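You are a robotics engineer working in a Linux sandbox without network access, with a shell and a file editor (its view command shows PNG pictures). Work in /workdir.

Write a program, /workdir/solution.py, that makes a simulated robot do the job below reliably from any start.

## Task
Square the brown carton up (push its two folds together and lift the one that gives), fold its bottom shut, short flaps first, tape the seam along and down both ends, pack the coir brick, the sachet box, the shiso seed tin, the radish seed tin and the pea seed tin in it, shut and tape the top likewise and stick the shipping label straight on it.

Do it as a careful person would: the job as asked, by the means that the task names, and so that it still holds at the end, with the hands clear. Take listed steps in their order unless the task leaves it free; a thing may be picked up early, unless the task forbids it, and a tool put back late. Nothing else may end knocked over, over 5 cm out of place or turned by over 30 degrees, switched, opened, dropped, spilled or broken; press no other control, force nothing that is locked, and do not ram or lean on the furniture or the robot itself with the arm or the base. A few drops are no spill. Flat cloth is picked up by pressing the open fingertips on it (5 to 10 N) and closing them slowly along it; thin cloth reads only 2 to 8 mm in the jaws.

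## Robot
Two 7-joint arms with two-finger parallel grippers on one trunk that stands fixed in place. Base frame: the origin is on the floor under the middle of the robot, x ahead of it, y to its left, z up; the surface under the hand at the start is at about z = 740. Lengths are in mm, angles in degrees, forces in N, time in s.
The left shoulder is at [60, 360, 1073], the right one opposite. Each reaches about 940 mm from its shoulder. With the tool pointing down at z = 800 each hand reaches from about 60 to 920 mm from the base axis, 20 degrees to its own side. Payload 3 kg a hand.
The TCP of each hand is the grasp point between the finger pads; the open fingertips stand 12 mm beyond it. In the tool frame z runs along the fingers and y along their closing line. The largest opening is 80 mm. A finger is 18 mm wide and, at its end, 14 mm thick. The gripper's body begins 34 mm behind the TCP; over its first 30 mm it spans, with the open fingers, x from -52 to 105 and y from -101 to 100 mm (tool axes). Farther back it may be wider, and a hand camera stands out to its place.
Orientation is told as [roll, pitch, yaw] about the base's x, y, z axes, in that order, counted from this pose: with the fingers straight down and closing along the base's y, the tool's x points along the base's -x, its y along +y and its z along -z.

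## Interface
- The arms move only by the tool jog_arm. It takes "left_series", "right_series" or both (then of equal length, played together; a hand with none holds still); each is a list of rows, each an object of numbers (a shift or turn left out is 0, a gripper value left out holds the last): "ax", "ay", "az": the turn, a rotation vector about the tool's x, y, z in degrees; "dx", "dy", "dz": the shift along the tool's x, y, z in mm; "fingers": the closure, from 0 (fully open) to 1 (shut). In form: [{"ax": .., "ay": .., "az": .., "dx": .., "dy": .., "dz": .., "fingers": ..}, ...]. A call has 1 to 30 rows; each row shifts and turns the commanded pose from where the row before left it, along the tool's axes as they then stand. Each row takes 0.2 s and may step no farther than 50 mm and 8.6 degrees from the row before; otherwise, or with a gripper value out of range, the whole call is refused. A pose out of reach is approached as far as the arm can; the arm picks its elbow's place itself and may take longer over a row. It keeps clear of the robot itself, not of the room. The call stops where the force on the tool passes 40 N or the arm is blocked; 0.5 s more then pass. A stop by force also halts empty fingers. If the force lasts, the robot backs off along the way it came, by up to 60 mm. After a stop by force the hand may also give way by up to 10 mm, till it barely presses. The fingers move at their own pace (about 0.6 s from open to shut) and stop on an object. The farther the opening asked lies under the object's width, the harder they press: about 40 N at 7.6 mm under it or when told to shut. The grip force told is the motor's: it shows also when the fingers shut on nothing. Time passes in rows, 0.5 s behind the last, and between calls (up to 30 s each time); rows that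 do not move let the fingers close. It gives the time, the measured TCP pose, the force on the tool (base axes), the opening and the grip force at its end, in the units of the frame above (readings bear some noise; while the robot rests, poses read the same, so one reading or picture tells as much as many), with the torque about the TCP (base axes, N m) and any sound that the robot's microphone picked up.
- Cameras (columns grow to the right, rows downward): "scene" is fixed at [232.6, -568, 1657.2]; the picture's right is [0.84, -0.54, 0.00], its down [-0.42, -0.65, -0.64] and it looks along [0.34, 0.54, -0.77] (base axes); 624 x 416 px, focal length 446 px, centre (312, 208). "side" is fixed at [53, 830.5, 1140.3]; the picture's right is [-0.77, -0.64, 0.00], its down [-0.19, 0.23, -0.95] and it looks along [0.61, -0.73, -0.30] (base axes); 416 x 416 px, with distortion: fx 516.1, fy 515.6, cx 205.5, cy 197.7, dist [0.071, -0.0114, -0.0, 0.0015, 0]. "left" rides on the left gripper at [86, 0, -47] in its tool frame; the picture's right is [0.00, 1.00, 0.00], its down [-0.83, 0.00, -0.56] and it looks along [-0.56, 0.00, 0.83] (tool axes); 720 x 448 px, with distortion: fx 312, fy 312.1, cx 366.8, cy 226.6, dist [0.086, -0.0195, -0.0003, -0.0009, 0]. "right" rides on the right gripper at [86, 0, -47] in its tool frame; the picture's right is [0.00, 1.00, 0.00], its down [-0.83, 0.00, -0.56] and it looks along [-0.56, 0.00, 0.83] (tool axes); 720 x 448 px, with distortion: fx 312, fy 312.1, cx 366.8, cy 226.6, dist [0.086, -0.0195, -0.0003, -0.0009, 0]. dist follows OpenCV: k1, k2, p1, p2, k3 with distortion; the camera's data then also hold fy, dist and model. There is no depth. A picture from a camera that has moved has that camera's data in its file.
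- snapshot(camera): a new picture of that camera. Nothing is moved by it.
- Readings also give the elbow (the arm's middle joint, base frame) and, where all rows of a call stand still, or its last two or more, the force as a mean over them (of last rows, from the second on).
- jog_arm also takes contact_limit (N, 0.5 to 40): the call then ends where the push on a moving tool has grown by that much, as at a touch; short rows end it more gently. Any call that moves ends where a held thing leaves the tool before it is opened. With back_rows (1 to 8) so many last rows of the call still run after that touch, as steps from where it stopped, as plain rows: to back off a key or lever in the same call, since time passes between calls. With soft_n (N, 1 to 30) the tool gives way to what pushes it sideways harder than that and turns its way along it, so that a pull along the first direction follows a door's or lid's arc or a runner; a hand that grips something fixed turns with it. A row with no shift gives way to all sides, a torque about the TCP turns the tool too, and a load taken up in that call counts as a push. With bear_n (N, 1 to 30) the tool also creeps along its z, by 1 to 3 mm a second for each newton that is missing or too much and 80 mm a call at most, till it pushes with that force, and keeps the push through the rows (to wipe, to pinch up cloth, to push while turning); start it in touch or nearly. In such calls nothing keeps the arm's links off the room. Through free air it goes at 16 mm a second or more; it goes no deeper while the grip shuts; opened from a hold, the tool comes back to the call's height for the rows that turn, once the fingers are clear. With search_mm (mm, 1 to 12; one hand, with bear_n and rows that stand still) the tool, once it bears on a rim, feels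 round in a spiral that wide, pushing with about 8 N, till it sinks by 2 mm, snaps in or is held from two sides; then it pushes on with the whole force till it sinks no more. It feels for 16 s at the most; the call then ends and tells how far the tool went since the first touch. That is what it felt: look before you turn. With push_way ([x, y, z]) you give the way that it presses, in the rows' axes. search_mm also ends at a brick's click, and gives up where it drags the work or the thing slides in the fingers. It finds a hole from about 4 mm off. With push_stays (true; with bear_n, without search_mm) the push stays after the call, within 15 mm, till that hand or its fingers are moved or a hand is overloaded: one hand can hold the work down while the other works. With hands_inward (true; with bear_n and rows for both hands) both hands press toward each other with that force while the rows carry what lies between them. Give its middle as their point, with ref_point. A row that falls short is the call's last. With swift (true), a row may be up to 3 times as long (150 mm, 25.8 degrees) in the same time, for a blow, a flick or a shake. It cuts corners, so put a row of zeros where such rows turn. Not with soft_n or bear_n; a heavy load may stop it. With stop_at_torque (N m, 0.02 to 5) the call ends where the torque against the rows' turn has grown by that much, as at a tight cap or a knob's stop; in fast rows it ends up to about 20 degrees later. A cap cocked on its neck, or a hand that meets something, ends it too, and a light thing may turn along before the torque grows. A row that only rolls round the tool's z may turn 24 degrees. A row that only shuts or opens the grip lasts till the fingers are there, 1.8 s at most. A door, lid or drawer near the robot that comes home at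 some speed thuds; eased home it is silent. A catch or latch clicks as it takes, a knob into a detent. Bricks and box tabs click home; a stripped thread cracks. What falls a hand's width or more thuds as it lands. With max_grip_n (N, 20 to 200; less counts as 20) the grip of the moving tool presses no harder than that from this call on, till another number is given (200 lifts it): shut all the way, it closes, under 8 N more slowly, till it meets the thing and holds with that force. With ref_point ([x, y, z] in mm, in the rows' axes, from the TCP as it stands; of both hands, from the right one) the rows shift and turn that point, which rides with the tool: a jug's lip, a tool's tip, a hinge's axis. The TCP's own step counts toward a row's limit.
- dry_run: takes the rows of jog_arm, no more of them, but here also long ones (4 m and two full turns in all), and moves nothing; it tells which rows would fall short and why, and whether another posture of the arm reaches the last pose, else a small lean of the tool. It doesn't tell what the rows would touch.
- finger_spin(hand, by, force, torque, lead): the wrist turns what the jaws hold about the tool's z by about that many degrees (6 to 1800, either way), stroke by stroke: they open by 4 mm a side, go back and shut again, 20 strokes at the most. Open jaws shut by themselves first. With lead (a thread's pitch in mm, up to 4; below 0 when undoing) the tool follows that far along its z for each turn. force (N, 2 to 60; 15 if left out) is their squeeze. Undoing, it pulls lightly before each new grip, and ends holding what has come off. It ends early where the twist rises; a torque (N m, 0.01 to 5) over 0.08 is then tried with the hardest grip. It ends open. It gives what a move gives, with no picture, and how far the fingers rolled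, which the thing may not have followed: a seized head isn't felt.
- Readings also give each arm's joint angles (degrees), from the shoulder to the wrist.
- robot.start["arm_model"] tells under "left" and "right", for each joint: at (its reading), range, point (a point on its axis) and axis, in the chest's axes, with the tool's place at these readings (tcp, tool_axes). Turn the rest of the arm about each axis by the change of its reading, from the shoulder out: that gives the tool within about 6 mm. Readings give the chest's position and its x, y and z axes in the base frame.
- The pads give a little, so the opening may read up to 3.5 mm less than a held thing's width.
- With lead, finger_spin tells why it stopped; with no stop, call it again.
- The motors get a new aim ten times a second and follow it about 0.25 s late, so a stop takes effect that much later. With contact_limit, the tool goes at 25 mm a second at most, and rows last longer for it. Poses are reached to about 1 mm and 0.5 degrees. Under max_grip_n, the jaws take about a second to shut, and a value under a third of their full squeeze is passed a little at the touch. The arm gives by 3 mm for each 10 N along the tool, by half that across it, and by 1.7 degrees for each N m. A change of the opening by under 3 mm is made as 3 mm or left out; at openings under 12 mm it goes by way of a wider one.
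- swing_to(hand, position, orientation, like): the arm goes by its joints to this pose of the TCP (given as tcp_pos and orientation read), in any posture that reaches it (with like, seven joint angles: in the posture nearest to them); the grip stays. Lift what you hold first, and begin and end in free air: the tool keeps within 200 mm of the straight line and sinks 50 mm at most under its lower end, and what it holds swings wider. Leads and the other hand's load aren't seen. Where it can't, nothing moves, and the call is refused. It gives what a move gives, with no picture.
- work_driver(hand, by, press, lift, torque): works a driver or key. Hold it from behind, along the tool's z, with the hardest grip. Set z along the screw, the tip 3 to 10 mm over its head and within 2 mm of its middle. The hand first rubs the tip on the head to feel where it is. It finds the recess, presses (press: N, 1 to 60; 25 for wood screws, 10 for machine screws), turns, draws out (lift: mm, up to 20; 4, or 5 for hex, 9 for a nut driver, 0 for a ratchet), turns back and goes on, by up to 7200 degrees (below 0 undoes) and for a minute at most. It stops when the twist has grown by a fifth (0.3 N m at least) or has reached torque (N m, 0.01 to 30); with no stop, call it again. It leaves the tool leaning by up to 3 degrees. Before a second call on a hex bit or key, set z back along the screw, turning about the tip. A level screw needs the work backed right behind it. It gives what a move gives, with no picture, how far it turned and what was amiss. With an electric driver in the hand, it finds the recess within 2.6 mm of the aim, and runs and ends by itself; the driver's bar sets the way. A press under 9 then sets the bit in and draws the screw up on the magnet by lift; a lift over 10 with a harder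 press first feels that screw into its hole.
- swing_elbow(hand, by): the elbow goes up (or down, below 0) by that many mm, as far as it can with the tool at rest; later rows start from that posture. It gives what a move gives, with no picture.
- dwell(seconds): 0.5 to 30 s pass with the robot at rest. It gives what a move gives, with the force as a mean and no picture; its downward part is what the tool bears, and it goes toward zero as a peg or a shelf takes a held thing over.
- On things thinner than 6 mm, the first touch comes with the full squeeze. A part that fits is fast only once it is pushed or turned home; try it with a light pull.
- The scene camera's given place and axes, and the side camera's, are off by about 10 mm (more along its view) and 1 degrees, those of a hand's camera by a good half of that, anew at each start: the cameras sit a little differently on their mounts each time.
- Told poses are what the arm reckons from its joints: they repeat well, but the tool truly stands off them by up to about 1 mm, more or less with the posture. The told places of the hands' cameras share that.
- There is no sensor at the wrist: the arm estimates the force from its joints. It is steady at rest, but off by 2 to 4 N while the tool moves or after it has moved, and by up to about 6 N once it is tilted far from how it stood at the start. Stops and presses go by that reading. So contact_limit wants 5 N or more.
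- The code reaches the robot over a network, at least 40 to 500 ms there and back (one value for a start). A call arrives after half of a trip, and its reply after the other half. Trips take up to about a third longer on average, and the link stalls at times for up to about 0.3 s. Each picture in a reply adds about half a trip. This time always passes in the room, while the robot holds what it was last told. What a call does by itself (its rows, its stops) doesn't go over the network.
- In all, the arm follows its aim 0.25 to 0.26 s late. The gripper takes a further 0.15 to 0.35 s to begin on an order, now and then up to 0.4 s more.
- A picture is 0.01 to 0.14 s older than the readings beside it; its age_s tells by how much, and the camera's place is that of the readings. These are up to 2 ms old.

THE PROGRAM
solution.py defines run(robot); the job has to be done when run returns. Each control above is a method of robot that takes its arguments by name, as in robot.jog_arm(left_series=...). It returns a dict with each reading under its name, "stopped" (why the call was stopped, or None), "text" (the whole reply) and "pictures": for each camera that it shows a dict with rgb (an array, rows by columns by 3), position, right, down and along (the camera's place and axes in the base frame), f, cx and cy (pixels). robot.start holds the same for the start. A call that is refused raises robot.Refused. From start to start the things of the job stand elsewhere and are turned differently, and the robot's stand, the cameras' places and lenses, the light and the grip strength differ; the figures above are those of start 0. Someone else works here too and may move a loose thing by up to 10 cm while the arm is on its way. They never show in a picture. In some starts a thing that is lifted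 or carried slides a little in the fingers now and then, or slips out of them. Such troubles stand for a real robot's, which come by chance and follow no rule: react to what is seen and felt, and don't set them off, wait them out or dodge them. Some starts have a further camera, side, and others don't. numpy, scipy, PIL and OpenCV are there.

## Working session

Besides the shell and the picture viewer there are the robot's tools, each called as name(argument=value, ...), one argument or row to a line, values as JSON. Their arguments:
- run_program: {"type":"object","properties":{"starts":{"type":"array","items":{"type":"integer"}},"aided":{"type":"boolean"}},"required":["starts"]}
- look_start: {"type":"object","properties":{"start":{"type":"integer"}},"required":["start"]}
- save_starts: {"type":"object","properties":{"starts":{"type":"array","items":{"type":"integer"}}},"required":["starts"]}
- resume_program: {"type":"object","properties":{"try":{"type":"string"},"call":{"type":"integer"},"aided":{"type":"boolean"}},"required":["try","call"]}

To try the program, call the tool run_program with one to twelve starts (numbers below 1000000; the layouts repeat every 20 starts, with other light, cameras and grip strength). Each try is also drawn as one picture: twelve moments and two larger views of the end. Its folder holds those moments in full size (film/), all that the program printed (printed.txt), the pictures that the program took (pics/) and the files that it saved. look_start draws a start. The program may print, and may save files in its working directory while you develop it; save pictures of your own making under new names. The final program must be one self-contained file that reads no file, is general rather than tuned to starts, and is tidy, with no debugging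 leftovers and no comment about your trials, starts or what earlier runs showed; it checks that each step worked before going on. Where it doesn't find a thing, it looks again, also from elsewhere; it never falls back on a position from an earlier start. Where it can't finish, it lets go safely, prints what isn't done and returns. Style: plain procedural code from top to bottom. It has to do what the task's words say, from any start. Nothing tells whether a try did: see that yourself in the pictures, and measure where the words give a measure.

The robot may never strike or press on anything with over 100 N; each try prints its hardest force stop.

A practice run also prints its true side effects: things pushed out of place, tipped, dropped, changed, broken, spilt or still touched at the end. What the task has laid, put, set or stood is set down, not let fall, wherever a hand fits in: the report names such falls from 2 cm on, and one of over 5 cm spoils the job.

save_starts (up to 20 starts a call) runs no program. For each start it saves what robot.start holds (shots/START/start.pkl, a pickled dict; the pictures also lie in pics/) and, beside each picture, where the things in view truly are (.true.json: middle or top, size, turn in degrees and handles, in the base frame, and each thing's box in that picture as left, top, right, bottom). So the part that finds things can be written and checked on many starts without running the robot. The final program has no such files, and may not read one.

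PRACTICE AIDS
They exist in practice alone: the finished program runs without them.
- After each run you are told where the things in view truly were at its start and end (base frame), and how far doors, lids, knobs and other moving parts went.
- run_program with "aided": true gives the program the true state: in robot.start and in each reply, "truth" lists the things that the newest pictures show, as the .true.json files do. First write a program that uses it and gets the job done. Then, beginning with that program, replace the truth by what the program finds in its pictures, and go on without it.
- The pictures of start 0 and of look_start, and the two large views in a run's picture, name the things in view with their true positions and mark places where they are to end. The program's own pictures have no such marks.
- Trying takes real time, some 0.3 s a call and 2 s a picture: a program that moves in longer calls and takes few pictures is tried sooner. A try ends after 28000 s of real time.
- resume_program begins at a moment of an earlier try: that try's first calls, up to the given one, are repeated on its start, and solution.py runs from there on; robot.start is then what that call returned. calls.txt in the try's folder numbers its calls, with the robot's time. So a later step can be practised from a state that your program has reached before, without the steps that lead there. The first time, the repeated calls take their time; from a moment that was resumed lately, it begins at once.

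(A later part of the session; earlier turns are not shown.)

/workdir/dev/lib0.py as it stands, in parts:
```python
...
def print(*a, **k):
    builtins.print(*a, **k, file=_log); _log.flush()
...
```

run_program(
  starts=[520,521,522,524,525,527,530,532,533,537],
)

```text
start 520: the program ran to its end; ended at 1631 s after 980 calls; force stops 0; side effects: none; picture: runs/135_start520/film.png
truly, at the start (base frame, mm): brown carton middle [589.0, 55.0, 742.0], turned -93.0 degrees; coir brick middle [550.0, 404.0, 763.0], turned 35.0 degrees; brown carton inside top [545.0, 57.0, 818.0], turned -93.0 degrees; sachet box middle [625.0, 286.0, 761.0], turned 28.0 degrees; shiso seed tin middle [716.0, 318.0, 766.0], turned 24.0 degrees; radish seed tin middle [667.0, 395.0, 766.0], turned 34.0 degrees; pea seed tin middle [617.0, 473.0, 766.0], turned 44.0 degrees; shipping label middle [639.0, -456.0, 815.0], turned -101.0 degrees; brown carton back wall middle [580.0, -95.0, 751.0], turned to 178.0 degrees (shut 90.0, open 0.0); brown carton back top flap middle [669.0, -100.0, 751.0], turned to 0.0 degrees (shut 90.0, open 0.0); brown carton right wall middle [578.0, -130.0, 744.0], turned to 2.0 degrees (shut 90.0, open 0.0); red tape gun middle [574.0, -287.0, 769.0], turned 9.0 degrees; brown carton right bottom flap middle [493.0, -125.0, 744.0], turned to -0.0 degrees (shut 90.0, open 0.0); brown carton back bottom flap middle [492.0, -89.0, 751.0], turned to 0.0 degrees (shut 90.0, open 0.0); picking board middle [626.0, 370.0, 743.0], turned 32.0 degrees; brown carton front top flap middle [678.0, 49.0, 742.0], turned to 0.0 degrees (shut 90.0, open 0.0)
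truly, at the end (base frame, mm): brown carton middle [523.0, 57.0, 792.0], turned 29.0 degrees; coir brick middle [573.0, 24.0, 763.0], turned 30.0 degrees; brown carton inside top [560.0, -10.0, 748.0], turned 29.0 degrees; sachet box middle [520.0, 3.0, 761.0], turned 30.0 degrees; shiso seed tin middle [568.0, -61.0, 766.0], turned -141.0 degrees; radish seed tin middle [541.0, 28.0, 798.0], turned -68.0 degrees; pea seed tin middle [567.0, -19.0, 803.0], turned -56.0 degrees; shipping label middle [581.0, -38.0, 845.0], turned -60.0 degrees; brown carton back top flap middle [582.0, -42.0, 843.0], turned to 90.2 degrees (shut 90.0, open 0.0); brown carton front top flap middle [541.0, 24.0, 843.0], turned to 90.2 degrees (shut 90.0, open 0.0); brown carton left top flap middle [497.0, -45.0, 839.0], turned to 89.9 degrees (shut 90.0, open 0.0); red tape gun middle [571.0, -284.0, 769.0], turned 8.0 degrees; brown carton right top flap middle [626.0, 26.0, 839.0], turned to 89.9 degrees (shut 90.0, open 0.0); brown carton back wall middle [600.0, -76.0, 792.0], turned to 91.1 degrees (shut 90.0, open 0.0); brown carton left wall middle [464.0, -64.0, 792.0], turned to 88.9 degrees (shut 90.0, open 0.0); brown carton right wall middle [659.0, 46.0, 792.0], turned to 88.9 degrees (shut 90.0, open 0.0)
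truly, parts that move: brown carton back wall turns from 90 (shut) to 0 (open) degrees: 178 at the start, 45 to 178 on the way, 91.1 at the end; brown carton back top flap turns from 90 (shut) to 0 (open) degrees: 0 at the start, -117.2 to 90.3 on the way, 90.2 at the end; brown carton right wall turns from 90 (shut) to 0 (open) degrees: 2 at the start, 2 to 135 on the way, 88.9 at the end; brown carton right bottom flap turns from 90 (shut) to 0 (open) degrees: -0 at the start, -0 to 150.4 on the way, 89.7 at the end; brown carton back bottom flap turns from 90 (shut) to 0 (open) degrees: 0 at the start, -88.7 to 90.3 on the way, 90 at the end; brown carton front top flap turns from 90 (shut) to 0 (open) degrees: 0 at the start, -116.7 to 90.3 on the way, 90.2 at the end; brown carton left bottom flap turns from 90 (shut) to 0 (open) degrees: 0 at the start, 0 to 147.6 on the way, 89.7 at the end; brown carton right top flap turns from 90 (shut) to 0 (open) degrees: -0 at the start, -127.2 to 154 on the way, 89.9 at the end
The carton is packed, taped and labelled.

start 521: the program ran to its end; ended at 1555 s after 993 calls; force stops 0; side effects: none; picture: runs/135_start521/film.png
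truly, at the start (base frame, mm): brown carton middle [456.0, 78.0, 742.0], turned -90.0 degrees; coir brick middle [595.0, 455.0, 763.0], turned -78.0 degrees; brown carton inside top [411.0, 78.0, 818.0], turned -90.0 degrees; sachet box middle [457.0, 432.0, 761.0], turned -85.0 degrees; shiso seed tin middle [451.0, 336.0, 766.0], turned -89.0 degrees; radish seed tin middle [542.0, 351.0, 766.0], turned -79.0 degrees; pea seed tin middle [633.0, 366.0, 766.0], turned -69.0 degrees; shipping label middle [512.0, -456.0, 815.0], turned -99.0 degrees; brown carton back top flap middle [546.0, -71.0, 751.0], turned to 0.0 degrees (shut 90.0, open 0.0); picking board middle [534.0, 398.0, 743.0], turned -81.0 degrees; brown carton right top flap middle [542.0, -106.0, 744.0], turned to -0.0 degrees (shut 90.0, open 0.0); brown carton front top flap middle [544.0, 79.0, 742.0], turned to 0.0 degrees (shut 90.0, open 0.0); brown carton back wall middle [457.0, -72.0, 751.0], turned to 178.0 degrees (shut 90.0, open 0.0); brown carton left top flap middle [540.0, 114.0, 748.0], turned to 0.0 degrees (shut 90.0, open 0.0); brown carton right wall middle [457.0, -107.0, 744.0], turned to 2.0 degrees (shut 90.0, open 0.0); red tape gun middle [544.0, -280.0, 769.0], turned 10.0 degrees
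truly, at the end (base frame, mm): brown carton middle [490.0, 77.0, 792.0], turned 29.0 degrees; coir brick middle [539.0, 45.0, 763.0], turned -150.0 degrees; brown carton inside top [528.0, 11.0, 748.0], turned 29.0 degrees; sachet box middle [487.0, 25.0, 761.0], turned -150.0 degrees; shiso seed tin middle [533.0, -41.0, 766.0], turned 110.0 degrees; radish seed tin middle [507.0, 49.0, 798.0], turned -178.0 degrees; pea seed tin middle [535.0, 2.0, 803.0], turned -169.0 degrees; shipping label middle [549.0, -18.0, 845.0], turned -60.0 degrees; brown carton front top flap middle [509.0, 44.0, 843.0], turned to 90.2 degrees (shut 90.0, open 0.0); brown carton back top flap middle [550.0, -22.0, 843.0], turned to 90.2 degrees (shut 90.0, open 0.0); brown carton left top flap middle [465.0, -24.0, 839.0], turned to 89.9 degrees (shut 90.0, open 0.0); red tape gun middle [527.0, -266.0, 769.0], turned -1.0 degrees; brown carton right top flap middle [594.0, 47.0, 839.0], turned to 89.9 degrees (shut 90.0, open 0.0); brown carton back wall middle [568.0, -55.0, 792.0], turned to 91.1 degrees (shut 90.0, open 0.0); brown carton left wall middle [432.0, -44.0, 792.0], turned to 88.9 degrees (shut 90.0, open 0.0); brown carton right wall middle [627.0, 66.0, 792.0], turned to 88.9 degrees (shut 90.0, open 0.0)
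truly, parts that move: brown carton back top flap turns from 90 (shut) to 0 (open) degrees: 0 at the start, -116.9 to 90.3 on the way, 90.2 at the end; brown carton right top flap turns from 90 (shut) to 0 (open) degrees: -0 at the start, -127.1 to 151.8 on the way, 89.9 at the end; brown carton front top flap turns from 90 (shut) to 0 (open) degrees: 0 at the start, -118.1 to 90.3 on the way, 90.2 at the end; brown carton back wall turns from 90 (shut) to 0 (open) degrees: 178 at the start, 45 to 178 on the way, 91.1 at the end; brown carton left top flap turns from 90 (shut) to 0 (open) degrees: 0 at the start, -124.9 to 152.1 on the way, 89.9 at the end; brown carton right wall turns from 90 (shut) to 0 (open) degrees: 2 at the start, 2 to 135 on the way, 88.9 at the end; brown carton left wall turns from 90 (shut) to 0 (open) degrees: 2 at the start, 2 to 135 on the way, 88.9 at the end; brown carton left bottom flap turns from 90 (shut) to 0 (open) degrees: 0 at the start, 0 to 148.4 on the way, 89.7 at the end
The carton is packed, taped and labelled.

start 522: the program ran to its end; ended at 1854 s after 979 calls; force stops 0; side effects: none; picture: runs/135_start522/film.png
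truly, at the start (base frame, mm): brown carton middle [405.0, 29.0, 742.0], turned -69.0 degrees; coir brick middle [598.0, 318.0, 763.0], turned -153.0 degrees; brown carton inside top [363.0, 13.0, 818.0], turned -69.0 degrees; sachet box middle [541.0, 445.0, 761.0], turned -160.0 degrees; shiso seed tin middle [446.0, 427.0, 766.0], turned -164.0 degrees; radish seed tin middle [484.0, 343.0, 766.0], turned -154.0 degrees; pea seed tin middle [521.0, 259.0, 766.0], turned -144.0 degrees; shipping label middle [523.0, -452.0, 815.0], turned -92.0 degrees; picking board middle [527.0, 363.0, 743.0], turned -156.0 degrees; brown carton back top flap middle [541.0, -79.0, 751.0], turned to 0.0 degrees (shut 90.0, open 0.0); brown carton front top flap middle [488.0, 61.0, 742.0], turned to 0.0 degrees (shut 90.0, open 0.0); brown carton back wall middle [458.0, -111.0, 751.0], turned to 178.0 degrees (shut 90.0, open 0.0); brown carton left top flap middle [472.0, 92.0, 748.0], turned to 0.0 degrees (shut 90.0, open 0.0); carton leaflet middle [829.0, -190.0, 873.0], turned -86.0 degrees; brown carton left wall middle [393.0, 62.0, 748.0], turned to 2.0 degrees (shut 90.0, open 0.0); brown carton back bottom flap middle [375.0, -143.0, 751.0], turned to 0.0 degrees (shut 90.0, open 0.0)
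truly, at the end (base frame, mm): brown carton middle [500.0, 63.0, 792.0], turned 29.0 degrees; coir brick middle [551.0, 31.0, 763.0], turned -150.0 degrees; brown carton inside top [538.0, -4.0, 748.0], turned 29.0 degrees; sachet box middle [498.0, 11.0, 761.0], turned 30.0 degrees; shiso seed tin middle [545.0, -55.0, 766.0], turned 36.0 degrees; radish seed tin middle [518.0, 36.0, 798.0], turned 106.0 degrees; pea seed tin middle [545.0, -13.0, 803.0], turned 123.0 degrees; shipping label middle [558.0, -32.0, 845.0], turned -61.0 degrees; brown carton front top flap middle [519.0, 30.0, 843.0], turned to 90.2 degrees (shut 90.0, open 0.0); brown carton back top flap middle [559.0, -36.0, 843.0], turned to 90.1 degrees (shut 90.0, open 0.0); red tape gun middle [487.0, -277.0, 769.0], turned 3.0 degrees; brown carton left top flap middle [475.0, -39.0, 839.0], turned to 89.9 degrees (shut 90.0, open 0.0); brown carton right top flap middle [604.0, 33.0, 839.0], turned to 89.9 degrees (shut 90.0, open 0.0); brown carton back wall middle [578.0, -69.0, 792.0], turned to 91.1 degrees (shut 90.0, open 0.0); brown carton left wall middle [442.0, -58.0, 792.0], turned to 88.9 degrees (shut 90.0, open 0.0); brown carton right wall middle [637.0, 52.0, 792.0], turned to 88.9 degrees (shut 90.0, open 0.0)
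truly, parts that move: brown carton back top flap turns from 90 (shut) to 0 (open) degrees: 0 at the start, -115.5 to 90.3 on the way, 90.1 at the end; brown carton front top flap turns from 90 (shut) to 0 (open) degrees: 0 at the start, -117.9 to 90.3 on the way, 90.2 at the end; brown carton back wall turns from 90 (shut) to 0 (open) degrees: 178 at the start, 45 to 178 on the way, 91.1 at the end; brown carton left top flap turns from 90 (shut) to 0 (open) degrees: 0 at the start, -127.6 to 151.5 on the way, 89.9 at the end; brown carton left wall turns from 90 (shut) to 0 (open) degrees: 2 at the start, 2 to 135 on the way, 88.9 at the end; brown carton back bottom flap turns from 90 (shut) to 0 (open) degrees: 0 at the start, -89.7 to 90.3 on the way, 90 at the end; brown carton right bottom flap turns from 90 (shut) to 0 (open) degrees: -0 at the start, -0 to 150.6 on the way, 89.7 at the end; brown carton right wall turns from 90 (shut) to 0 (open) degrees: 2 at the start, 2 to 135 on the way, 88.9 at the end
The carton is packed, taped and labelled.

start 524: the program ran to its end; ended at 1843 s after 1040 calls; force stops 0; side effects: none; picture: runs/135_start524/film.png
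truly, at the start (base frame, mm): brown carton middle [483.0, 106.0, 742.0], turned -70.0 degrees; coir brick middle [494.0, 349.0, 763.0], turned 177.0 degrees; brown carton inside top [441.0, 91.0, 818.0], turned -70.0 degrees; sachet box middle [509.0, 488.0, 761.0], turned 170.0 degrees; shiso seed tin middle [417.0, 520.0, 766.0], turned 166.0 degrees; radish seed tin middle [408.0, 428.0, 766.0], turned 176.0 degrees; pea seed tin middle [398.0, 337.0, 766.0], turned -174.0 degrees; shipping label middle [533.0, -408.0, 815.0], turned -92.0 degrees; picking board middle [455.0, 423.0, 743.0], turned 174.0 degrees; brown carton back wall middle [533.0, -35.0, 751.0], turned to 178.0 degrees (shut 90.0, open 0.0); brown carton back bottom flap middle [449.0, -65.0, 751.0], turned to 0.0 degrees (shut 90.0, open 0.0); brown carton right bottom flap middle [465.0, -97.0, 744.0], turned to -0.0 degrees (shut 90.0, open 0.0); brown carton back top flap middle [617.0, -6.0, 751.0], turned to 0.0 degrees (shut 90.0, open 0.0); brown carton front bottom flap middle [399.0, 76.0, 742.0], turned to 0.0 degrees (shut 90.0, open 0.0); brown carton left wall middle [471.0, 139.0, 748.0], turned to 2.0 degrees (shut 90.0, open 0.0); brown carton left bottom flap middle [391.0, 110.0, 748.0], turned to 0.0 degrees (shut 90.0, open 0.0)
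truly, at the end (base frame, mm): brown carton middle [516.0, 97.0, 792.0], turned 29.0 degrees; coir brick middle [564.0, 64.0, 763.0], turned 31.0 degrees; brown carton inside top [553.0, 30.0, 748.0], turned 29.0 degrees; sachet box middle [512.0, 43.0, 762.0], turned 31.0 degrees; shiso seed tin middle [558.0, -22.0, 766.0], turned 4.0 degrees; radish seed tin middle [532.0, 67.0, 798.0], turned 73.0 degrees; pea seed tin middle [559.0, 20.0, 803.0], turned 85.0 degrees; shipping label middle [574.0, 4.0, 845.0], turned -60.0 degrees; brown carton front top flap middle [535.0, 64.0, 843.0], turned to 90.2 degrees (shut 90.0, open 0.0); brown carton back top flap middle [576.0, -1.0, 843.0], turned to 90.2 degrees (shut 90.0, open 0.0); brown carton left top flap middle [491.0, -4.0, 839.0], turned to 89.9 degrees (shut 90.0, open 0.0); red tape gun middle [464.0, -245.0, 769.0], turned 12.0 degrees; brown carton right top flap middle [620.0, 66.0, 839.0], turned to 89.9 degrees (shut 90.0, open 0.0); brown carton back wall middle [595.0, -35.0, 792.0], turned to 91.9 degrees (shut 90.0, open 0.0); brown carton left wall middle [458.0, -23.0, 792.0], turned to 88.1 degrees (shut 90.0, open 0.0); brown carton right wall middle [653.0, 86.0, 792.0], turned to 88.1 degrees (shut 90.0, open 0.0)
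truly, parts that move: brown carton back wall turns from 90 (shut) to 0 (open) degrees: 178 at the start, 45 to 178 on the way, 91.9 at the end; brown carton back bottom flap turns from 90 (shut) to 0 (open) degrees: 0 at the start, -90.1 to 90.3 on the way, 90 at the end; brown carton right bottom flap turns from 90 (shut) to 0 (open) degrees: -0 at the start, -0 to 151.3 on the way, 89.7 at the end; brown carton back top flap turns from 90 (shut) to 0 (open) degrees: 0 at the start, -115.4 to 90.3 on the way, 90.2 at the end; brown carton front bottom flap turns from 90 (shut) to 0 (open) degrees: 0 at the start, -88.2 to 90.3 on the way, 90 at the end; brown carton left wall turns from 90 (shut) to 0 (open) degrees: 2 at the start, 2 to 135 on the way, 88.1 at the end; brown carton left bottom flap turns from 90 (shut) to 0 (open) degrees: 0 at the start, 0 to 149.2 on the way, 89.7 at the end; brown carton left top flap turns from 90 (shut) to 0 (open) degrees: 0 at the start, -125.3 to 151.9 on the way, 89.9 at the end
The carton is packed, taped and labelled.

start 525: the program ran to its end; ended at 1804 s after 1012 calls; force stops 0; side effects: none; picture: runs/135_start525/film.png
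truly, at the start (base frame, mm): brown carton middle [425.0, 116.0, 742.0], turned -59.0 degrees; coir brick middle [422.0, 396.0, 763.0], turned 77.0 degrees; brown carton inside top [387.0, 93.0, 818.0], turned -59.0 degrees; sachet box middle [557.0, 358.0, 761.0], turned 70.0 degrees; shiso seed tin middle [604.0, 443.0, 766.0], turned 66.0 degrees; radish seed tin middle [515.0, 468.0, 766.0], turned 76.0 degrees; pea seed tin middle [427.0, 492.0, 766.0], turned 86.0 degrees; shipping label middle [483.0, -409.0, 815.0], turned -91.0 degrees; picking board middle [502.0, 421.0, 743.0], turned 74.0 degrees; brown carton back top flap middle [579.0, 34.0, 751.0], turned to 0.0 degrees (shut 90.0, open 0.0); post cap middle [649.0, -35.0, 1436.0], turned -90.0 degrees; post cap middle [709.0, -35.0, 1436.0], turned -90.0 degrees; tapered collar middle [654.0, -88.0, 1438.0], turned -90.0 degrees; carton leaflet middle [862.0, -174.0, 873.0], turned -90.0 degrees; brown carton back wall middle [503.0, -12.0, 751.0], turned to 178.0 degrees (shut 90.0, open 0.0); lamp bar middle [649.0, 120.0, 1443.0], turned -90.0 degrees
truly, at the end (base frame, mm): brown carton middle [461.0, 124.0, 792.0], turned 27.0 degrees; coir brick middle [507.0, 88.0, 763.0], turned 28.0 degrees; brown carton inside top [496.0, 56.0, 748.0], turned 27.0 degrees; sachet box middle [455.0, 70.0, 761.0], turned 28.0 degrees; shiso seed tin middle [500.0, 4.0, 766.0], turned -93.0 degrees; radish seed tin middle [477.0, 93.0, 798.0], turned -31.0 degrees; pea seed tin middle [503.0, 45.0, 803.0], turned -17.0 degrees; shipping label middle [515.0, 26.0, 845.0], turned -61.0 degrees; brown carton front top flap middle [479.0, 91.0, 843.0], turned to 90.2 degrees (shut 90.0, open 0.0);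 brown carton back top flap middle [516.0, 23.0, 843.0], turned to 90.2 degrees (shut 90.0, open 0.0); red tape gun middle [482.0, -217.0, 769.0], turned 2.0 degrees; brown carton left top flap middle [432.0, 23.0, 839.0], turned to 89.9 degrees (shut 90.0, open 0.0); brown carton right top flap middle [563.0, 90.0, 839.0], turned to 89.9 degrees (shut 90.0, open 0.0); brown carton back wall middle [534.0, -11.0, 792.0], turned to 90.9 degrees (shut 90.0, open 0.0); brown carton left wall middle [398.0, 5.0, 792.0], turned to 89.1 degrees (shut 90.0, open 0.0); brown carton right wall middle [597.0, 108.0, 792.0], turned to 89.1 degrees (shut 90.0, open 0.0)
truly, parts that move: brown carton back top flap turns from 90 (shut) to 0 (open) degrees: 0 at the start, -115.6 to 90.3 on the way, 90.2 at the end; brown carton back wall turns from 90 (shut) to 0 (open) degrees: 178 at the start, 45 to 178 on the way, 90.9 at the end; brown carton right bottom flap turns from 90 (shut) to 0 (open) degrees: -0 at the start, -0 to 151.4 on the way, 89.7 at the end; brown carton left top flap turns from 90 (shut) to 0 (open) degrees: 0 at the start, -126.6 to 153.6 on the way, 89.9 at the end; brown carton front top flap turns from 90 (shut) to 0 (open) degrees: 0 at the start, -119.5 to 90.3 on the way, 90.2 at the end; brown carton left wall turns from 90 (shut) to 0 (open) degrees: 2 at the start, 2 to 135 on the way, 89.1 at the end; brown carton left bottom flap turns from 90 (shut) to 0 (open) degrees: 0 at the start, 0 to 145.2 on the way, 89.7 at the end; brown carton front bottom flap turns from 90 (shut) to 0 (open) degrees: 0 at the start, -88.4 to 90.3 on the way, 90 at the end
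The carton is packed, taped and labelled.

start 527: the program ran to its end; ended at 2107 s after 1183 calls; force stops 0; side effects: none; picture: runs/135_start527/film.png
truly, at the start (base frame, mm): brown carton middle [410.0, 105.0, 742.0], turned -90.0 degrees; coir brick middle [385.0, 419.0, 763.0], turned 76.0 degrees; brown carton inside top [365.0, 105.0, 818.0], turned -90.0 degrees; sachet box middle [519.0, 379.0, 761.0], turned 69.0 degrees; shiso seed tin middle [567.0, 463.0, 766.0], turned 65.0 degrees; radish seed tin middle [479.0, 489.0, 766.0], turned 75.0 degrees; pea seed tin middle [391.0, 515.0, 766.0], turned 85.0 degrees; shipping label middle [472.0, -400.0, 815.0], turned -90.0 degrees; picking board middle [465.0, 443.0, 743.0], turned 73.0 degrees; brown carton back top flap middle [499.0, -45.0, 751.0], turned to 0.0 degrees (shut 90.0, open 0.0); carton leaflet middle [735.0, -190.0, 873.0], turned -90.0 degrees; brown carton front top flap middle [499.0, 105.0, 742.0], turned to 0.0 degrees (shut 90.0, open 0.0); brown carton left top flap middle [495.0, 140.0, 748.0], turned to 0.0 degrees (shut 90.0, open 0.0); brown carton back wall middle [410.0, -45.0, 751.0], turned to 178.0 degrees (shut 90.0, open 0.0); brown carton right wall middle [410.0, -80.0, 744.0], turned to 2.0 degrees (shut 90.0, open 0.0); brown carton left wall middle [410.0, 140.0, 748.0], turned to 2.0 degrees (shut 90.0, open 0.0)
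truly, at the end (base frame, mm): brown carton middle [449.0, 105.0, 792.0], turned 27.0 degrees; coir brick middle [496.0, 70.0, 763.0], turned 28.0 degrees; brown carton inside top [484.0, 37.0, 748.0], turned 27.0 degrees; sachet box middle [445.0, 52.0, 761.0], turned 29.0 degrees; shiso seed tin middle [490.0, -15.0, 766.0], turned -96.0 degrees; radish seed tin middle [465.0, 76.0, 798.0], turned -26.0 degrees; pea seed tin middle [492.0, 28.0, 803.0], turned -14.0 degrees; shipping label middle [503.0, 9.0, 845.0], turned -62.0 degrees; brown carton back top flap middle [505.0, 4.0, 843.0], turned to 90.1 degrees (shut 90.0, open 0.0); brown carton front top flap middle [466.0, 71.0, 843.0], turned to 90.2 degrees (shut 90.0, open 0.0); brown carton left top flap middle [420.0, 4.0, 839.0], turned to 89.9 degrees (shut 90.0, open 0.0); red tape gun middle [444.0, -235.0, 769.0], turned 1.0 degrees; brown carton right top flap middle [551.0, 71.0, 839.0], turned to 89.9 degrees (shut 90.0, open 0.0); brown carton back wall middle [523.0, -30.0, 792.0], turned to 91.4 degrees (shut 90.0, open 0.0); brown carton left wall middle [387.0, -14.0, 792.0], turned to 88.6 degrees (shut 90.0, open 0.0); brown carton right wall middle [585.0, 89.0, 792.0], turned to 88.6 degrees (shut 90.0, open 0.0)
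truly, parts that move: brown carton back top flap turns from 90 (shut) to 0 (open) degrees: 0 at the start, -116.6 to 90.3 on the way, 90.1 at the end; brown carton front top flap turns from 90 (shut) to 0 (open) degrees: 0 at the start, -118.8 to 90.3 on the way, 90.2 at the end; brown carton left top flap turns from 90 (shut) to 0 (open) degrees: 0 at the start, -126.7 to 150.7 on the way, 89.9 at the end; brown carton back wall turns from 90 (shut) to 0 (open) degrees: 178 at the start, 45 to 178 on the way, 91.4 at the end; brown carton right wall turns from 90 (shut) to 0 (open) degrees: 2 at the start, 2 to 135 on the way, 88.6 at the end; brown carton left wall turns from 90 (shut) to 0 (open) degrees: 2 at the start, 2 to 135 on the way, 88.6 at the end; brown carton right bottom flap turns from 90 (shut) to 0 (open) degrees: -0 at the start, -0 to 151.7 on the way, 89.7 at the end; brown carton left bottom flap turns from 90 (shut) to 0 (open) degrees: 0 at the start, 0 to 147 on the way, 89.7 at the end
The carton is packed, taped and labelled.

start 530: the program ran to its end; ended at 1576 s after 952 calls; force stops 0; side effects: none; picture: runs/135_start530/film.png
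truly, at the start (base frame, mm): brown carton middle [648.0, 204.0, 742.0], turned -78.0 degrees; coir brick middle [548.0, 431.0, 763.0], turned 103.0 degrees; brown carton inside top [604.0, 195.0, 818.0], turned -78.0 degrees; sachet box middle [686.0, 456.0, 761.0], turned 96.0 degrees; shiso seed tin middle [691.0, 553.0, 766.0], turned 92.0 degrees; radish seed tin middle [600.0, 536.0, 766.0], turned 102.0 degrees; pea seed tin middle [510.0, 520.0, 766.0], turned 112.0 degrees; shipping label middle [700.0, -362.0, 815.0], turned -85.0 degrees; brown carton back bottom flap middle [592.0, 39.0, 751.0], turned to 0.0 degrees (shut 90.0, open 0.0); brown carton right bottom flap middle [603.0, 6.0, 744.0], turned to -0.0 degrees (shut 90.0, open 0.0); red tape gun middle [620.0, -154.0, 769.0], turned 10.0 degrees; brown carton back wall middle [679.0, 58.0, 751.0], turned to 178.0 degrees (shut 90.0, open 0.0); brown carton front bottom flap middle [561.0, 186.0, 742.0], turned to 0.0 degrees (shut 90.0, open 0.0); brown carton left bottom flap middle [557.0, 221.0, 748.0], turned to 0.0 degrees (shut 90.0, open 0.0); brown carton back top flap middle [766.0, 76.0, 751.0], turned to 0.0 degrees (shut 90.0, open 0.0); picking board middle [609.0, 489.0, 743.0], turned 100.0 degrees
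truly, at the end (base frame, mm): brown carton middle [564.0, 185.0, 792.0], turned 27.0 degrees; coir brick middle [611.0, 151.0, 763.0], turned 27.0 degrees; brown carton inside top [599.0, 116.0, 748.0], turned 27.0 degrees; sachet box middle [559.0, 132.0, 761.0], turned 27.0 degrees; shiso seed tin middle [601.0, 63.0, 766.0], turned -71.0 degrees; radish seed tin middle [577.0, 155.0, 798.0], turned 0.0 degrees; pea seed tin middle [605.0, 105.0, 803.0], turned 9.0 degrees; shipping label middle [616.0, 86.0, 845.0], turned -63.0 degrees; brown carton front top flap middle [581.0, 151.0, 843.0], turned to 90.2 degrees (shut 90.0, open 0.0); brown carton back top flap middle [616.0, 82.0, 843.0], turned to 90.2 degrees (shut 90.0, open 0.0); brown carton left top flap middle [533.0, 83.0, 839.0], turned to 89.9 degrees (shut 90.0, open 0.0); red tape gun middle [618.0, -158.0, 769.0], turned 10.0 degrees; brown carton right top flap middle [664.0, 150.0, 839.0], turned to 89.9 degrees (shut 90.0, open 0.0); brown carton back wall middle [634.0, 48.0, 792.0], turned to 90.2 degrees (shut 90.0, open 0.0); brown carton left wall middle [499.0, 66.0, 792.0], turned to 89.8 degrees (shut 90.0, open 0.0); brown carton right wall middle [699.0, 167.0, 792.0], turned to 89.8 degrees (shut 90.0, open 0.0)
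truly, parts that move: brown carton back bottom flap turns from 90 (shut) to 0 (open) degrees: 0 at the start, -89.4 to 90.3 on the way, 90 at the end; brown carton right bottom flap turns from 90 (shut) to 0 (open) degrees: -0 at the start, -0 to 150 on the way, 89.7 at the end; brown carton back wall turns from 90 (shut) to 0 (open) degrees: 178 at the start, 45 to 178 on the way, 90.2 at the end; brown carton front bottom flap turns from 90 (shut) to 0 (open) degrees: 0 at the start, -88.7 to 90.3 on the way, 90 at the end; brown carton left bottom flap turns from 90 (shut) to 0 (open) degrees: 0 at the start, 0 to 145.7 on the way, 89.7 at the end; brown carton back top flap turns from 90 (shut) to 0 (open) degrees: 0 at the start, -115.7 to 90.3 on the way, 90.2 at the end; brown carton left wall turns from 90 (shut) to 0 (open) degrees: 2 at the start, 2 to 135 on the way, 89.8 at the end; brown carton left top flap turns from 90 (shut) to 0 (open) degrees: 0 at the start, -126.1 to 149.9 on the way, 89.9 at the end
The carton is packed, taped and labelled.

start 532: the program ran to its end; ended at 1549 s after 980 calls; force stops 0; side effects: none; picture: runs/135_start532/film.png
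truly, at the start (base frame, mm): brown carton middle [537.0, -23.0, 742.0], turned -80.0 degrees; coir brick middle [643.0, 393.0, 763.0], turned -36.0 degrees; brown carton inside top [493.0, -31.0, 818.0], turned -80.0 degrees; sachet box middle [555.0, 283.0, 761.0], turned -43.0 degrees; shiso seed tin middle [615.0, 207.0, 766.0], turned -47.0 degrees; radish seed tin middle [672.0, 279.0, 766.0], turned -37.0 degrees; pea seed tin middle [730.0, 351.0, 766.0], turned -27.0 degrees; shipping label middle [622.0, -550.0, 815.0], turned -90.0 degrees; brown carton back wall middle [563.0, -171.0, 751.0], turned to 178.0 degrees (shut 90.0, open 0.0); brown carton back bottom flap middle [475.0, -186.0, 751.0], turned to 0.0 degrees (shut 90.0, open 0.0); brown carton right wall middle [569.0, -206.0, 744.0], turned to 2.0 degrees (shut 90.0, open 0.0); brown carton right bottom flap middle [485.0, -220.0, 744.0], turned to -0.0 degrees (shut 90.0, open 0.0); brown carton back top flap middle [650.0, -156.0, 751.0], turned to 0.0 degrees (shut 90.0, open 0.0); brown carton right top flap middle [652.0, -191.0, 744.0], turned to -0.0 degrees (shut 90.0, open 0.0); brown carton front bottom flap middle [449.0, -39.0, 742.0], turned to 0.0 degrees (shut 90.0, open 0.0); brown carton left wall middle [531.0, 11.0, 748.0], turned to 2.0 degrees (shut 90.0, open 0.0)
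truly, at the end (base frame, mm): brown carton middle [510.0, -39.0, 792.0], turned 29.0 degrees; coir brick middle [560.0, -72.0, 763.0], turned -150.0 degrees; brown carton inside top [547.0, -106.0, 748.0], turned 29.0 degrees; sachet box middle [507.0, -92.0, 761.0], turned -149.0 degrees; shiso seed tin middle [553.0, -158.0, 766.0], turned 154.0 degrees; radish seed tin middle [527.0, -68.0, 798.0], turned -140.0 degrees; pea seed tin middle [556.0, -114.0, 803.0], turned -132.0 degrees; shipping label middle [569.0, -133.0, 845.0], turned -61.0 degrees; brown carton front top flap middle [529.0, -72.0, 843.0], turned to 90.2 degrees (shut 90.0, open 0.0); brown carton back top flap middle [571.0, -137.0, 843.0], turned to 90.2 degrees (shut 90.0, open 0.0); brown carton left top flap middle [484.0, -139.0, 839.0], turned to 89.9 degrees (shut 90.0, open 0.0); brown carton right top flap middle [615.0, -71.0, 839.0], turned to 89.9 degrees (shut 90.0, open 0.0); red tape gun middle [582.0, -379.0, 769.0], turned 5.0 degrees; brown carton back wall middle [590.0, -171.0, 792.0], turned to 92.6 degrees (shut 90.0, open 0.0); brown carton left wall middle [452.0, -159.0, 792.0], turned to 87.4 degrees (shut 90.0, open 0.0); brown carton right wall middle [648.0, -51.0, 792.0], turned to 87.4 degrees (shut 90.0, open 0.0)
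truly, parts that move: brown carton back wall turns from 90 (shut) to 0 (open) degrees: 178 at the start, 45 to 178 on the way, 92.6 at the end; brown carton back bottom flap turns from 90 (shut) to 0 (open) degrees: 0 at the start, -89.7 to 90.3 on the way, 90 at the end; brown carton right wall turns from 90 (shut) to 0 (open) degrees: 2 at the start, 2 to 135 on the way, 87.4 at the end; brown carton right bottom flap turns from 90 (shut) to 0 (open) degrees: -0 at the start, -0 to 149 on the way, 89.7 at the end; brown carton back top flap turns from 90 (shut) to 0 (open) degrees: 0 at the start, -115.6 to 90.3 on the way, 90.2 at the end; brown carton right top flap turns from 90 (shut) to 0 (open) degrees: -0 at the start, -126.5 to 153.9 on the way, 89.9 at the end; brown carton front bottom flap turns from 90 (shut) to 0 (open) degrees: 0 at the start, -87.9 to 90.3 on the way, 90 at the end; brown carton left wall turns from 90 (shut) to 0 (open) degrees: 2 at the start, 2 to 135 on the way, 87.4 at the end
The carton is packed, taped and labelled.

start 533: the program ran to its end; ended at 2073 s after 1172 calls; force stops 0; side effects: none; picture: runs/135_start533/film.png
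truly, at the start (base frame, mm): brown carton middle [401.0, 47.0, 742.0], turned -98.0 degrees; coir brick middle [395.0, 397.0, 763.0], turned 34.0 degrees; brown carton inside top [357.0, 53.0, 818.0], turned -98.0 degrees; sachet box middle [468.0, 277.0, 761.0], turned 27.0 degrees; shiso seed tin middle [560.0, 307.0, 766.0], turned 23.0 degrees; radish seed tin middle [512.0, 385.0, 766.0], turned 33.0 degrees; pea seed tin middle [464.0, 464.0, 766.0], turned 43.0 degrees; shipping label middle [487.0, -461.0, 815.0], turned -95.0 degrees; picking board middle [471.0, 361.0, 743.0], turned 31.0 degrees; rack work board middle [729.0, 70.0, 1436.0], turned -90.0 degrees; carton leaflet middle [783.0, -227.0, 873.0], turned -96.0 degrees; white t-shirt middle [776.0, 180.0, 782.0], its own corners (two of the hem, then the upper outer ends) [[653.0, 178.0, 744.0], [791.0, 200.0, 741.0], [684.0, 54.0, 742.0], [703.0, 242.0, 741.0]], the middle of its top edge [905.0, 150.0, 744.0], 13% lying open; brown carton left top flap middle [491.0, 70.0, 748.0], turned to 0.0 degrees (shut 90.0, open 0.0); brown carton front top flap middle [489.0, 34.0, 742.0], turned to 0.0 degrees (shut 90.0, open 0.0); lamp bar middle [599.0, 70.0, 1443.0], turned -90.0 degrees; brown carton back top flap middle [468.0, -114.0, 751.0], turned to 0.0 degrees (shut 90.0, open 0.0)
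truly, at the end (base frame, mm): brown carton middle [468.0, 49.0, 792.0], turned 28.0 degrees; coir brick middle [516.0, 15.0, 763.0], turned 29.0 degrees; brown carton inside top [505.0, -19.0, 748.0], turned 28.0 degrees; sachet box middle [464.0, -5.0, 761.0], turned 30.0 degrees; shiso seed tin middle [511.0, -71.0, 766.0], turned -139.0 degrees; radish seed tin middle [484.0, 18.0, 798.0], turned -69.0 degrees; pea seed tin middle [512.0, -31.0, 803.0], turned -56.0 degrees; shipping label middle [527.0, -47.0, 845.0], turned -62.0 degrees; brown carton front top flap middle [486.0, 15.0, 843.0], turned to 90.2 degrees (shut 90.0, open 0.0); brown carton back top flap middle [526.0, -51.0, 843.0], turned to 90.2 degrees (shut 90.0, open 0.0); brown carton left top flap middle [441.0, -52.0, 839.0], turned to 90.2 degrees (shut 90.0, open 0.0); red tape gun middle [449.0, -297.0, 769.0], turned 2.0 degrees; brown carton right top flap middle [572.0, 16.0, 839.0], turned to 91.0 degrees (shut 90.0, open 0.0); brown carton back wall middle [544.0, -85.0, 792.0], turned to 91.6 degrees (shut 90.0, open 0.0); brown carton left wall middle [408.0, -71.0, 792.0], turned to 88.4 degrees (shut 90.0, open 0.0); brown carton right wall middle [605.0, 35.0, 792.0], turned to 88.4 degrees (shut 90.0, open 0.0)
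truly, parts that move: brown carton left top flap turns from 90 (shut) to 0 (open) degrees: 0 at the start, -124.1 to 154.9 on the way, 90.2 at the end; brown carton front top flap turns from 90 (shut) to 0 (open) degrees: 0 at the start, -117.5 to 90.4 on the way, 90.2 at the end; brown carton back top flap turns from 90 (shut) to 0 (open) degrees: 0 at the start, -118 to 90.4 on the way, 90.2 at the end; brown carton left wall turns from 90 (shut) to 0 (open) degrees: 2 at the start, 2 to 135 on the way, 88.4 at the end; brown carton back bottom flap turns from 90 (shut) to 0 (open) degrees: 0 at the start, -89.2 to 90.3 on the way, 90 at the end; brown carton left bottom flap turns from 90 (shut) to 0 (open) degrees: 0 at the start, 0 to 148.9 on the way, 89.7 at the end; brown carton back wall turns from 90 (shut) to 0 (open) degrees: 178 at the start, 45 to 178 on the way, 91.6 at the end; brown carton right top flap turns from 90 (shut) to 0 (open) degrees: -0 at the start, -126.7 to 157.1 on the way, 91 at the end
The carton is packed, taped and labelled.

start 537: the program ran to its end; ended at 1747 s after 977 calls; force stops 0; side effects: none; picture: runs/135_start537/film.png
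truly, at the start (base frame, mm): brown carton middle [409.0, 48.0, 742.0], turned -70.0 degrees; coir brick middle [524.0, 294.0, 763.0], turned -167.0 degrees; brown carton inside top [367.0, 33.0, 818.0], turned -70.0 degrees; sachet box middle [499.0, 431.0, 761.0], turned -174.0 degrees; shiso seed tin middle [402.0, 436.0, 766.0], turned -178.0 degrees; radish seed tin middle [419.0, 345.0, 766.0], turned -168.0 degrees; pea seed tin middle [436.0, 255.0, 766.0], turned -158.0 degrees; shipping label middle [550.0, -454.0, 815.0], turned -94.0 degrees; brown carton back top flap middle [544.0, -61.0, 751.0], turned to 0.0 degrees (shut 90.0, open 0.0); brown carton right top flap middle [553.0, -96.0, 744.0], turned to -0.0 degrees (shut 90.0, open 0.0); brown carton front top flap middle [492.0, 79.0, 742.0], turned to 0.0 degrees (shut 90.0, open 0.0); brown carton back wall middle [461.0, -92.0, 751.0], turned to 178.0 degrees (shut 90.0, open 0.0); brown carton right wall middle [473.0, -125.0, 744.0], turned to 2.0 degrees (shut 90.0, open 0.0); picking board middle [466.0, 354.0, 743.0], turned -170.0 degrees; brown carton left top flap middle [476.0, 111.0, 748.0], turned to 0.0 degrees (shut 90.0, open 0.0); carton leaflet middle [831.0, -221.0, 873.0], turned -86.0 degrees
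truly, at the end (base frame, mm): brown carton middle [513.0, 52.0, 792.0], turned 30.0 degrees; coir brick middle [564.0, 20.0, 763.0], turned 32.0 degrees; brown carton inside top [552.0, -14.0, 748.0], turned 30.0 degrees; sachet box middle [511.0, -1.0, 761.0], turned 33.0 degrees; shiso seed tin middle [560.0, -65.0, 766.0], turned 23.0 degrees; radish seed tin middle [531.0, 24.0, 798.0], turned 96.0 degrees; pea seed tin middle [561.0, -23.0, 803.0], turned 105.0 degrees; shipping label middle [576.0, -40.0, 845.0], turned -59.0 degrees; brown carton front top flap middle [532.0, 19.0, 843.0], turned to 90.2 degrees (shut 90.0, open 0.0); brown carton back top flap middle [577.0, -44.0, 843.0], turned to 90.1 degrees (shut 90.0, open 0.0); brown carton left top flap middle [490.0, -48.0, 839.0], turned to 89.9 degrees (shut 90.0, open 0.0); red tape gun middle [489.0, -288.0, 769.0], turned 8.0 degrees; brown carton right top flap middle [619.0, 24.0, 839.0], turned to 89.9 degrees (shut 90.0, open 0.0); brown carton back wall middle [596.0, -77.0, 792.0], turned to 92.6 degrees (shut 90.0, open 0.0); brown carton left wall middle [458.0, -69.0, 792.0], turned to 87.4 degrees (shut 90.0, open 0.0); brown carton right wall middle [651.0, 44.0, 792.0], turned to 87.4 degrees (shut 90.0, open 0.0)
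truly, parts that move: brown carton back top flap turns from 90 (shut) to 0 (open) degrees: 0 at the start, -115 to 90.3 on the way, 90.1 at the end; brown carton right top flap turns from 90 (shut) to 0 (open) degrees: -0 at the start, -127.3 to 153.7 on the way, 89.9 at the end; brown carton front top flap turns from 90 (shut) to 0 (open) degrees: 0 at the start, -117.4 to 90.3 on the way, 90.2 at the end; brown carton back wall turns from 90 (shut) to 0 (open) degrees: 178 at the start, 45 to 178 on the way, 92.6 at the end; brown carton right wall turns from 90 (shut) to 0 (open) degrees: 2 at the start, 2 to 135 on the way, 87.4 at the end; brown carton left top flap turns from 90 (shut) to 0 (open) degrees: 0 at the start, -125.6 to 153.4 on the way, 89.9 at the end; brown carton left wall turns from 90 (shut) to 0 (open) degrees: 2 at the start, 2 to 135 on the way, 87.4 at the end; brown carton left bottom flap turns from 90 (shut) to 0 (open) degrees: 0 at the start, 0 to 150.1 on the way, 89.7 at the end
The carton is packed, taped and labelled.
```

```bash
cd /workdir; cp solution.py dev/final_v2.py; for d in runs/135_*; do echo $d $(cat $d/printed.txt) $(grep -c "left the tool" $d/calls.txt); done; head -c 1200 runs/135_start520/calls.txt
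```

```text
runs/135_start520 The carton is packed, taped and labelled. 0
runs/135_start521 The carton is packed, taped and labelled. 0
runs/135_start522 The carton is packed, taped and labelled. 0
runs/135_start524 The carton is packed, taped and labelled. 0
runs/135_start525 The carton is packed, taped and labelled. 0
runs/135_start527 The carton is packed, taped and labelled. 0
runs/135_start530 The carton is packed, taped and labelled. 0
runs/135_start532 The carton is packed, taped and labelled. 0
runs/135_start533 The carton is packed, taped and labelled. 0
runs/135_start537 The carton is packed, taped and labelled. 0
1 1.2 s jog_arm
2 2.2 s jog_arm
3 4.0 s jog_arm
4 4.8 s jog_arm
5 5.6 s jog_arm
6 5.7 s snapshot
7 5.9 s snapshot
8 8.4 s jog_arm
9 9.5 s jog_arm
10 10.3 s jog_arm
11 11.1 s jog_arm
12 11.2 s snapshot
13 11.4 s snapshot
14 14.0 s jog_arm
15 14.1 s snapshot
16 14.2 s snapshot
17 16.5 s jog_arm
18 16.6 s snapshot
19 16.8 s snapshot
20 19.8 s jog_arm
21 19.9 s snapshot
22 20.0 s snapshot
23 22.7 s jog_arm
24 22.8 s snapshot
25 23.0 s snapshot
26 24.8 s jog_arm
27 28.4 s jog_arm
28 32.0 s jog_arm
29 33.0 s jog_arm
30 33.8 s jog_arm
31 33.9 s snapshot
32 34.0 s snapshot
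33 43.7 s jog_arm
34 45.5 s jog_arm
35 47.3 s jog_arm
36 48.9 s jog_arm
37 49.7 s jog_arm
38 49.8 s snapshot
39 49.9 s snapshot
40 52.4 s jog_arm
41 53.8 s jog_arm
42 55.4 s jog_arm
43 55.6 s snapshot
44 55.7 s snapshot
45 57.5 s jog_arm
46 59.7 s jog_arm
47 61.7 s jog_arm
48 64.0 s jog_arm
49 65.7 s jog_arm
50 67.1 s jog_arm
51 68.5 s jog_arm
52 69.4 s jog_arm
53 70.6 s jog_arm
54 70.7 s snapshot
55 70.8 s snapshot
56 72.3 s jog_arm
57 73.7 s jog_arm
58 74.9 s jog_arm
59 75.0 s snapshot
60 75.2 s snapshot
61 77.0 s jog_arm
62 78.8 s jog_arm
63 80.4 s jog_arm
64 85.2 s jog_arm
65 90.0 s jog_arm
66 94.8 s jog_arm
67 98.5 
```

```bash
cd /workdir; cat > dev/tapes.py <<'E'
import sys, glob, cv2, numpy as np, json, os
rows = []
for d in sorted(glob.glob('/workdir/runs/%s_start*' % sys.argv[1]))[int(sys.argv[2]):int(sys.argv[3])]:
    calls = [l.split() for l in open(d + '/calls.txt')]
    ends, n = [], 0
    for c in calls:
        if c[3] == 'snapshot':
            if n >= 36: ends.append(int(c[0]))
            n = 0
        else: n += 1
    print(d[-8:], ends)
    row = []
    for e in ends[-5:]:
        f = [p for k in (0, 1) for p in glob.glob(d + '/pics/%03d_right.png' % (e + k))][0]
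        im = cv2.imread(f)[0:330, 200:560]
        im = np.clip(im * (105 / np.percentile(im, 60)), 0, 255).astype(np.uint8)
        cv2.putText(im, '%s #%d' % (d[-3:], e), (4, 16), 0, .55, (0, 255, 255), 1); row.append(im)
    row += [np.zeros_like(row[0])] * (5 - len(row)); rows.append(np.hstack(row))
cv2.imwrite('/tmp/m.png', cv2.resize(np.vstack(rows), None, fx=.85, fy=.85, interpolation=cv2.INTER_AREA))
E
python3 dev/tapes.py 135 0 5
```

```text
start520 [235, 333, 720, 776, 882, 979]Traceback (most recent call last):
  File "/workdir/dev/tapes.py", line 14, in <module>
    f = [p for k in (0, 1) for p in glob.glob(d + '/pics/%03d_right.png' % (e + k))][0]
        ~~~~~~~~~~~~~~~~~~~~~~~~~~~~~~~~~~~~~~~~~~~~~~~~~~~~~~~~~~~~~~~~~~~~~~~~~~~~^^^
IndexError: list index out of range
```

View /tmp/m.png

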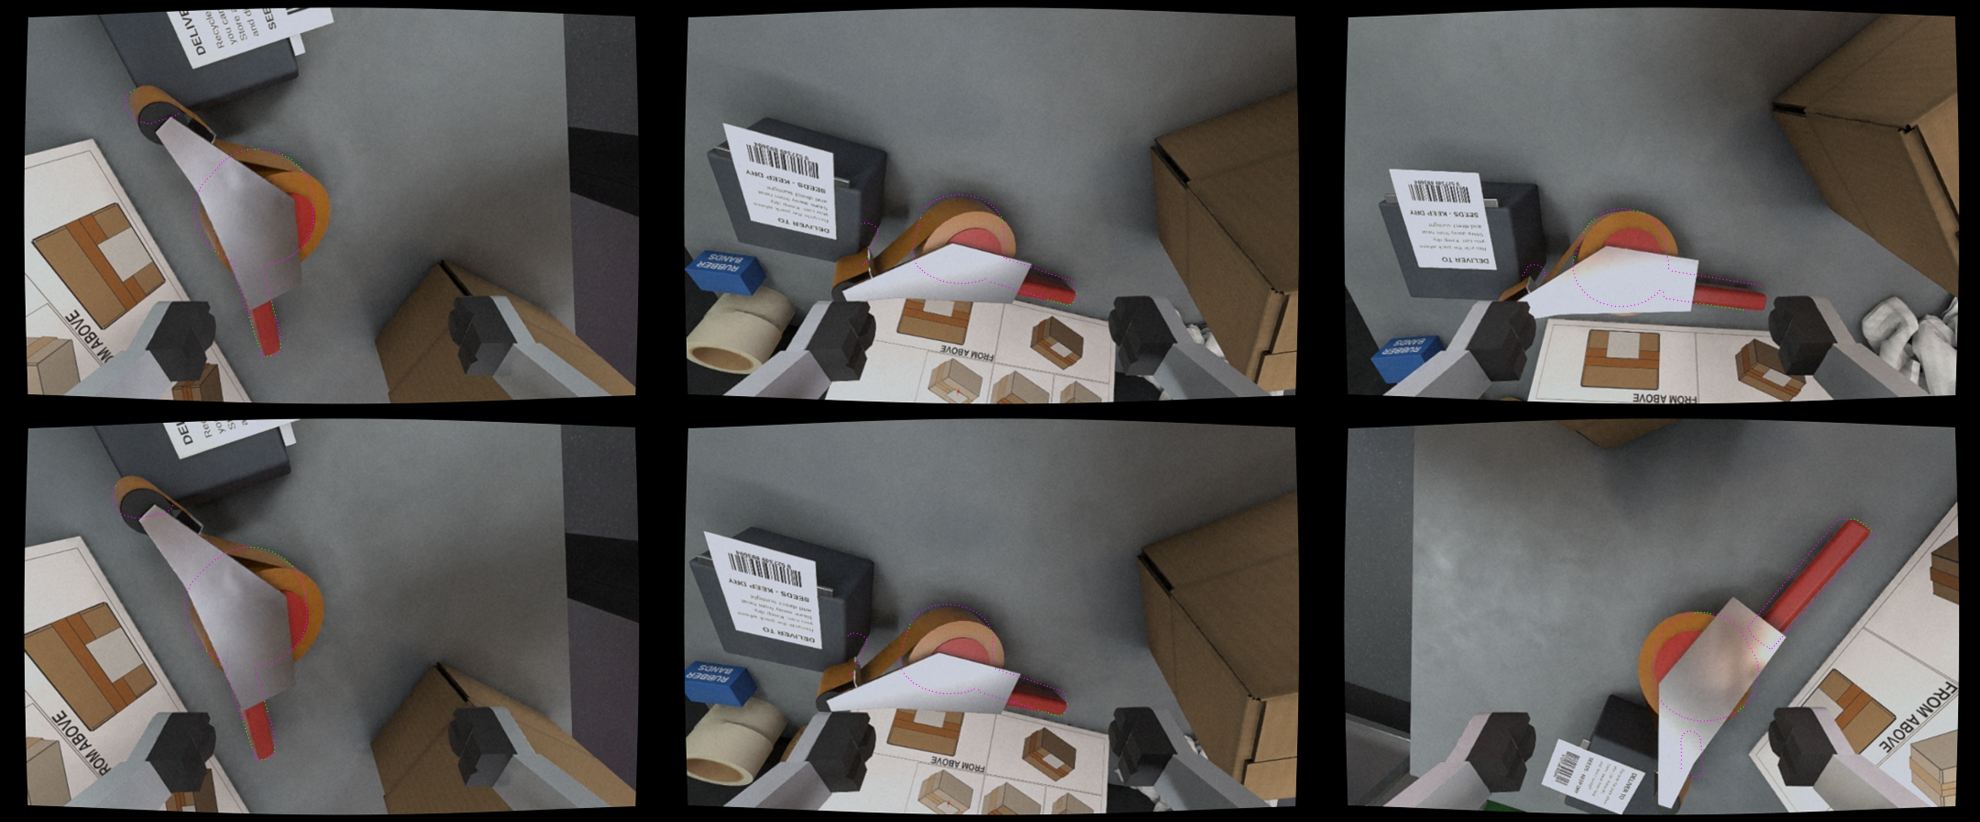

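```bash
cd /workdir; ls runs/135_start520/pics/*.png | xargs -n1 basename | tr '\n' ' ' | cut -c1-900; echo; grep snapshot runs/135_start520/calls.txt | awk '{printf $1" "}' | cut -c1-400
```

```text
000_left.png 000_right.png 000_scene.png 000_side.png 007_left.png 008_right.png 014_left.png 015_right.png 017_left.png 018_right.png 021_left.png 022_right.png 024_left.png 025_right.png 028_left.png 029_right.png 037_left.png 038_right.png 046_left.png 047_right.png 052_left.png 053_right.png 065_left.png 066_right.png 071_left.png 072_right.png 095_left.png 096_right.png 102_left.png 103_right.png 1044_left.png 1045_right.png 121_left.png 122_right.png 129_left.png 130_right.png 143_left.png 144_right.png 150_left.png 151_right.png 163_left.png 164_right.png 169_left.png 170_right.png 182_left.png 183_right.png 190_left.png 191_right.png 206_left.png 207_right.png 210_left.png 211_right.png 222_right.png 225_right.png 274_left.png 275_right.png 281_left.png 282_right.png 295_left.png 296_right.png 301_left.png 302_right.png 315_left.png 316_right.png 319_left.png 320_right.png 329_ri

6 7 12 13 15 16 18 19 21 22 24 25 31 32 38 39 43 44 54 55 59 60 77 78 83 84 98 99 105 106 117 118 124 125 135 136 140 141 152 153 159 160 173 174 177 178 188 191 235 236 242 243 255 256 260 261 273 274 277 278 287 290 333 334 340 341 352 353 360 361 375 376 382 383 396 397 405 406 417 418 425 426 436 437 442 443 453 454 459 460 461 464 478 484 485 490 491 492 495 509 515 516 521 522 523 526 540 54
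```

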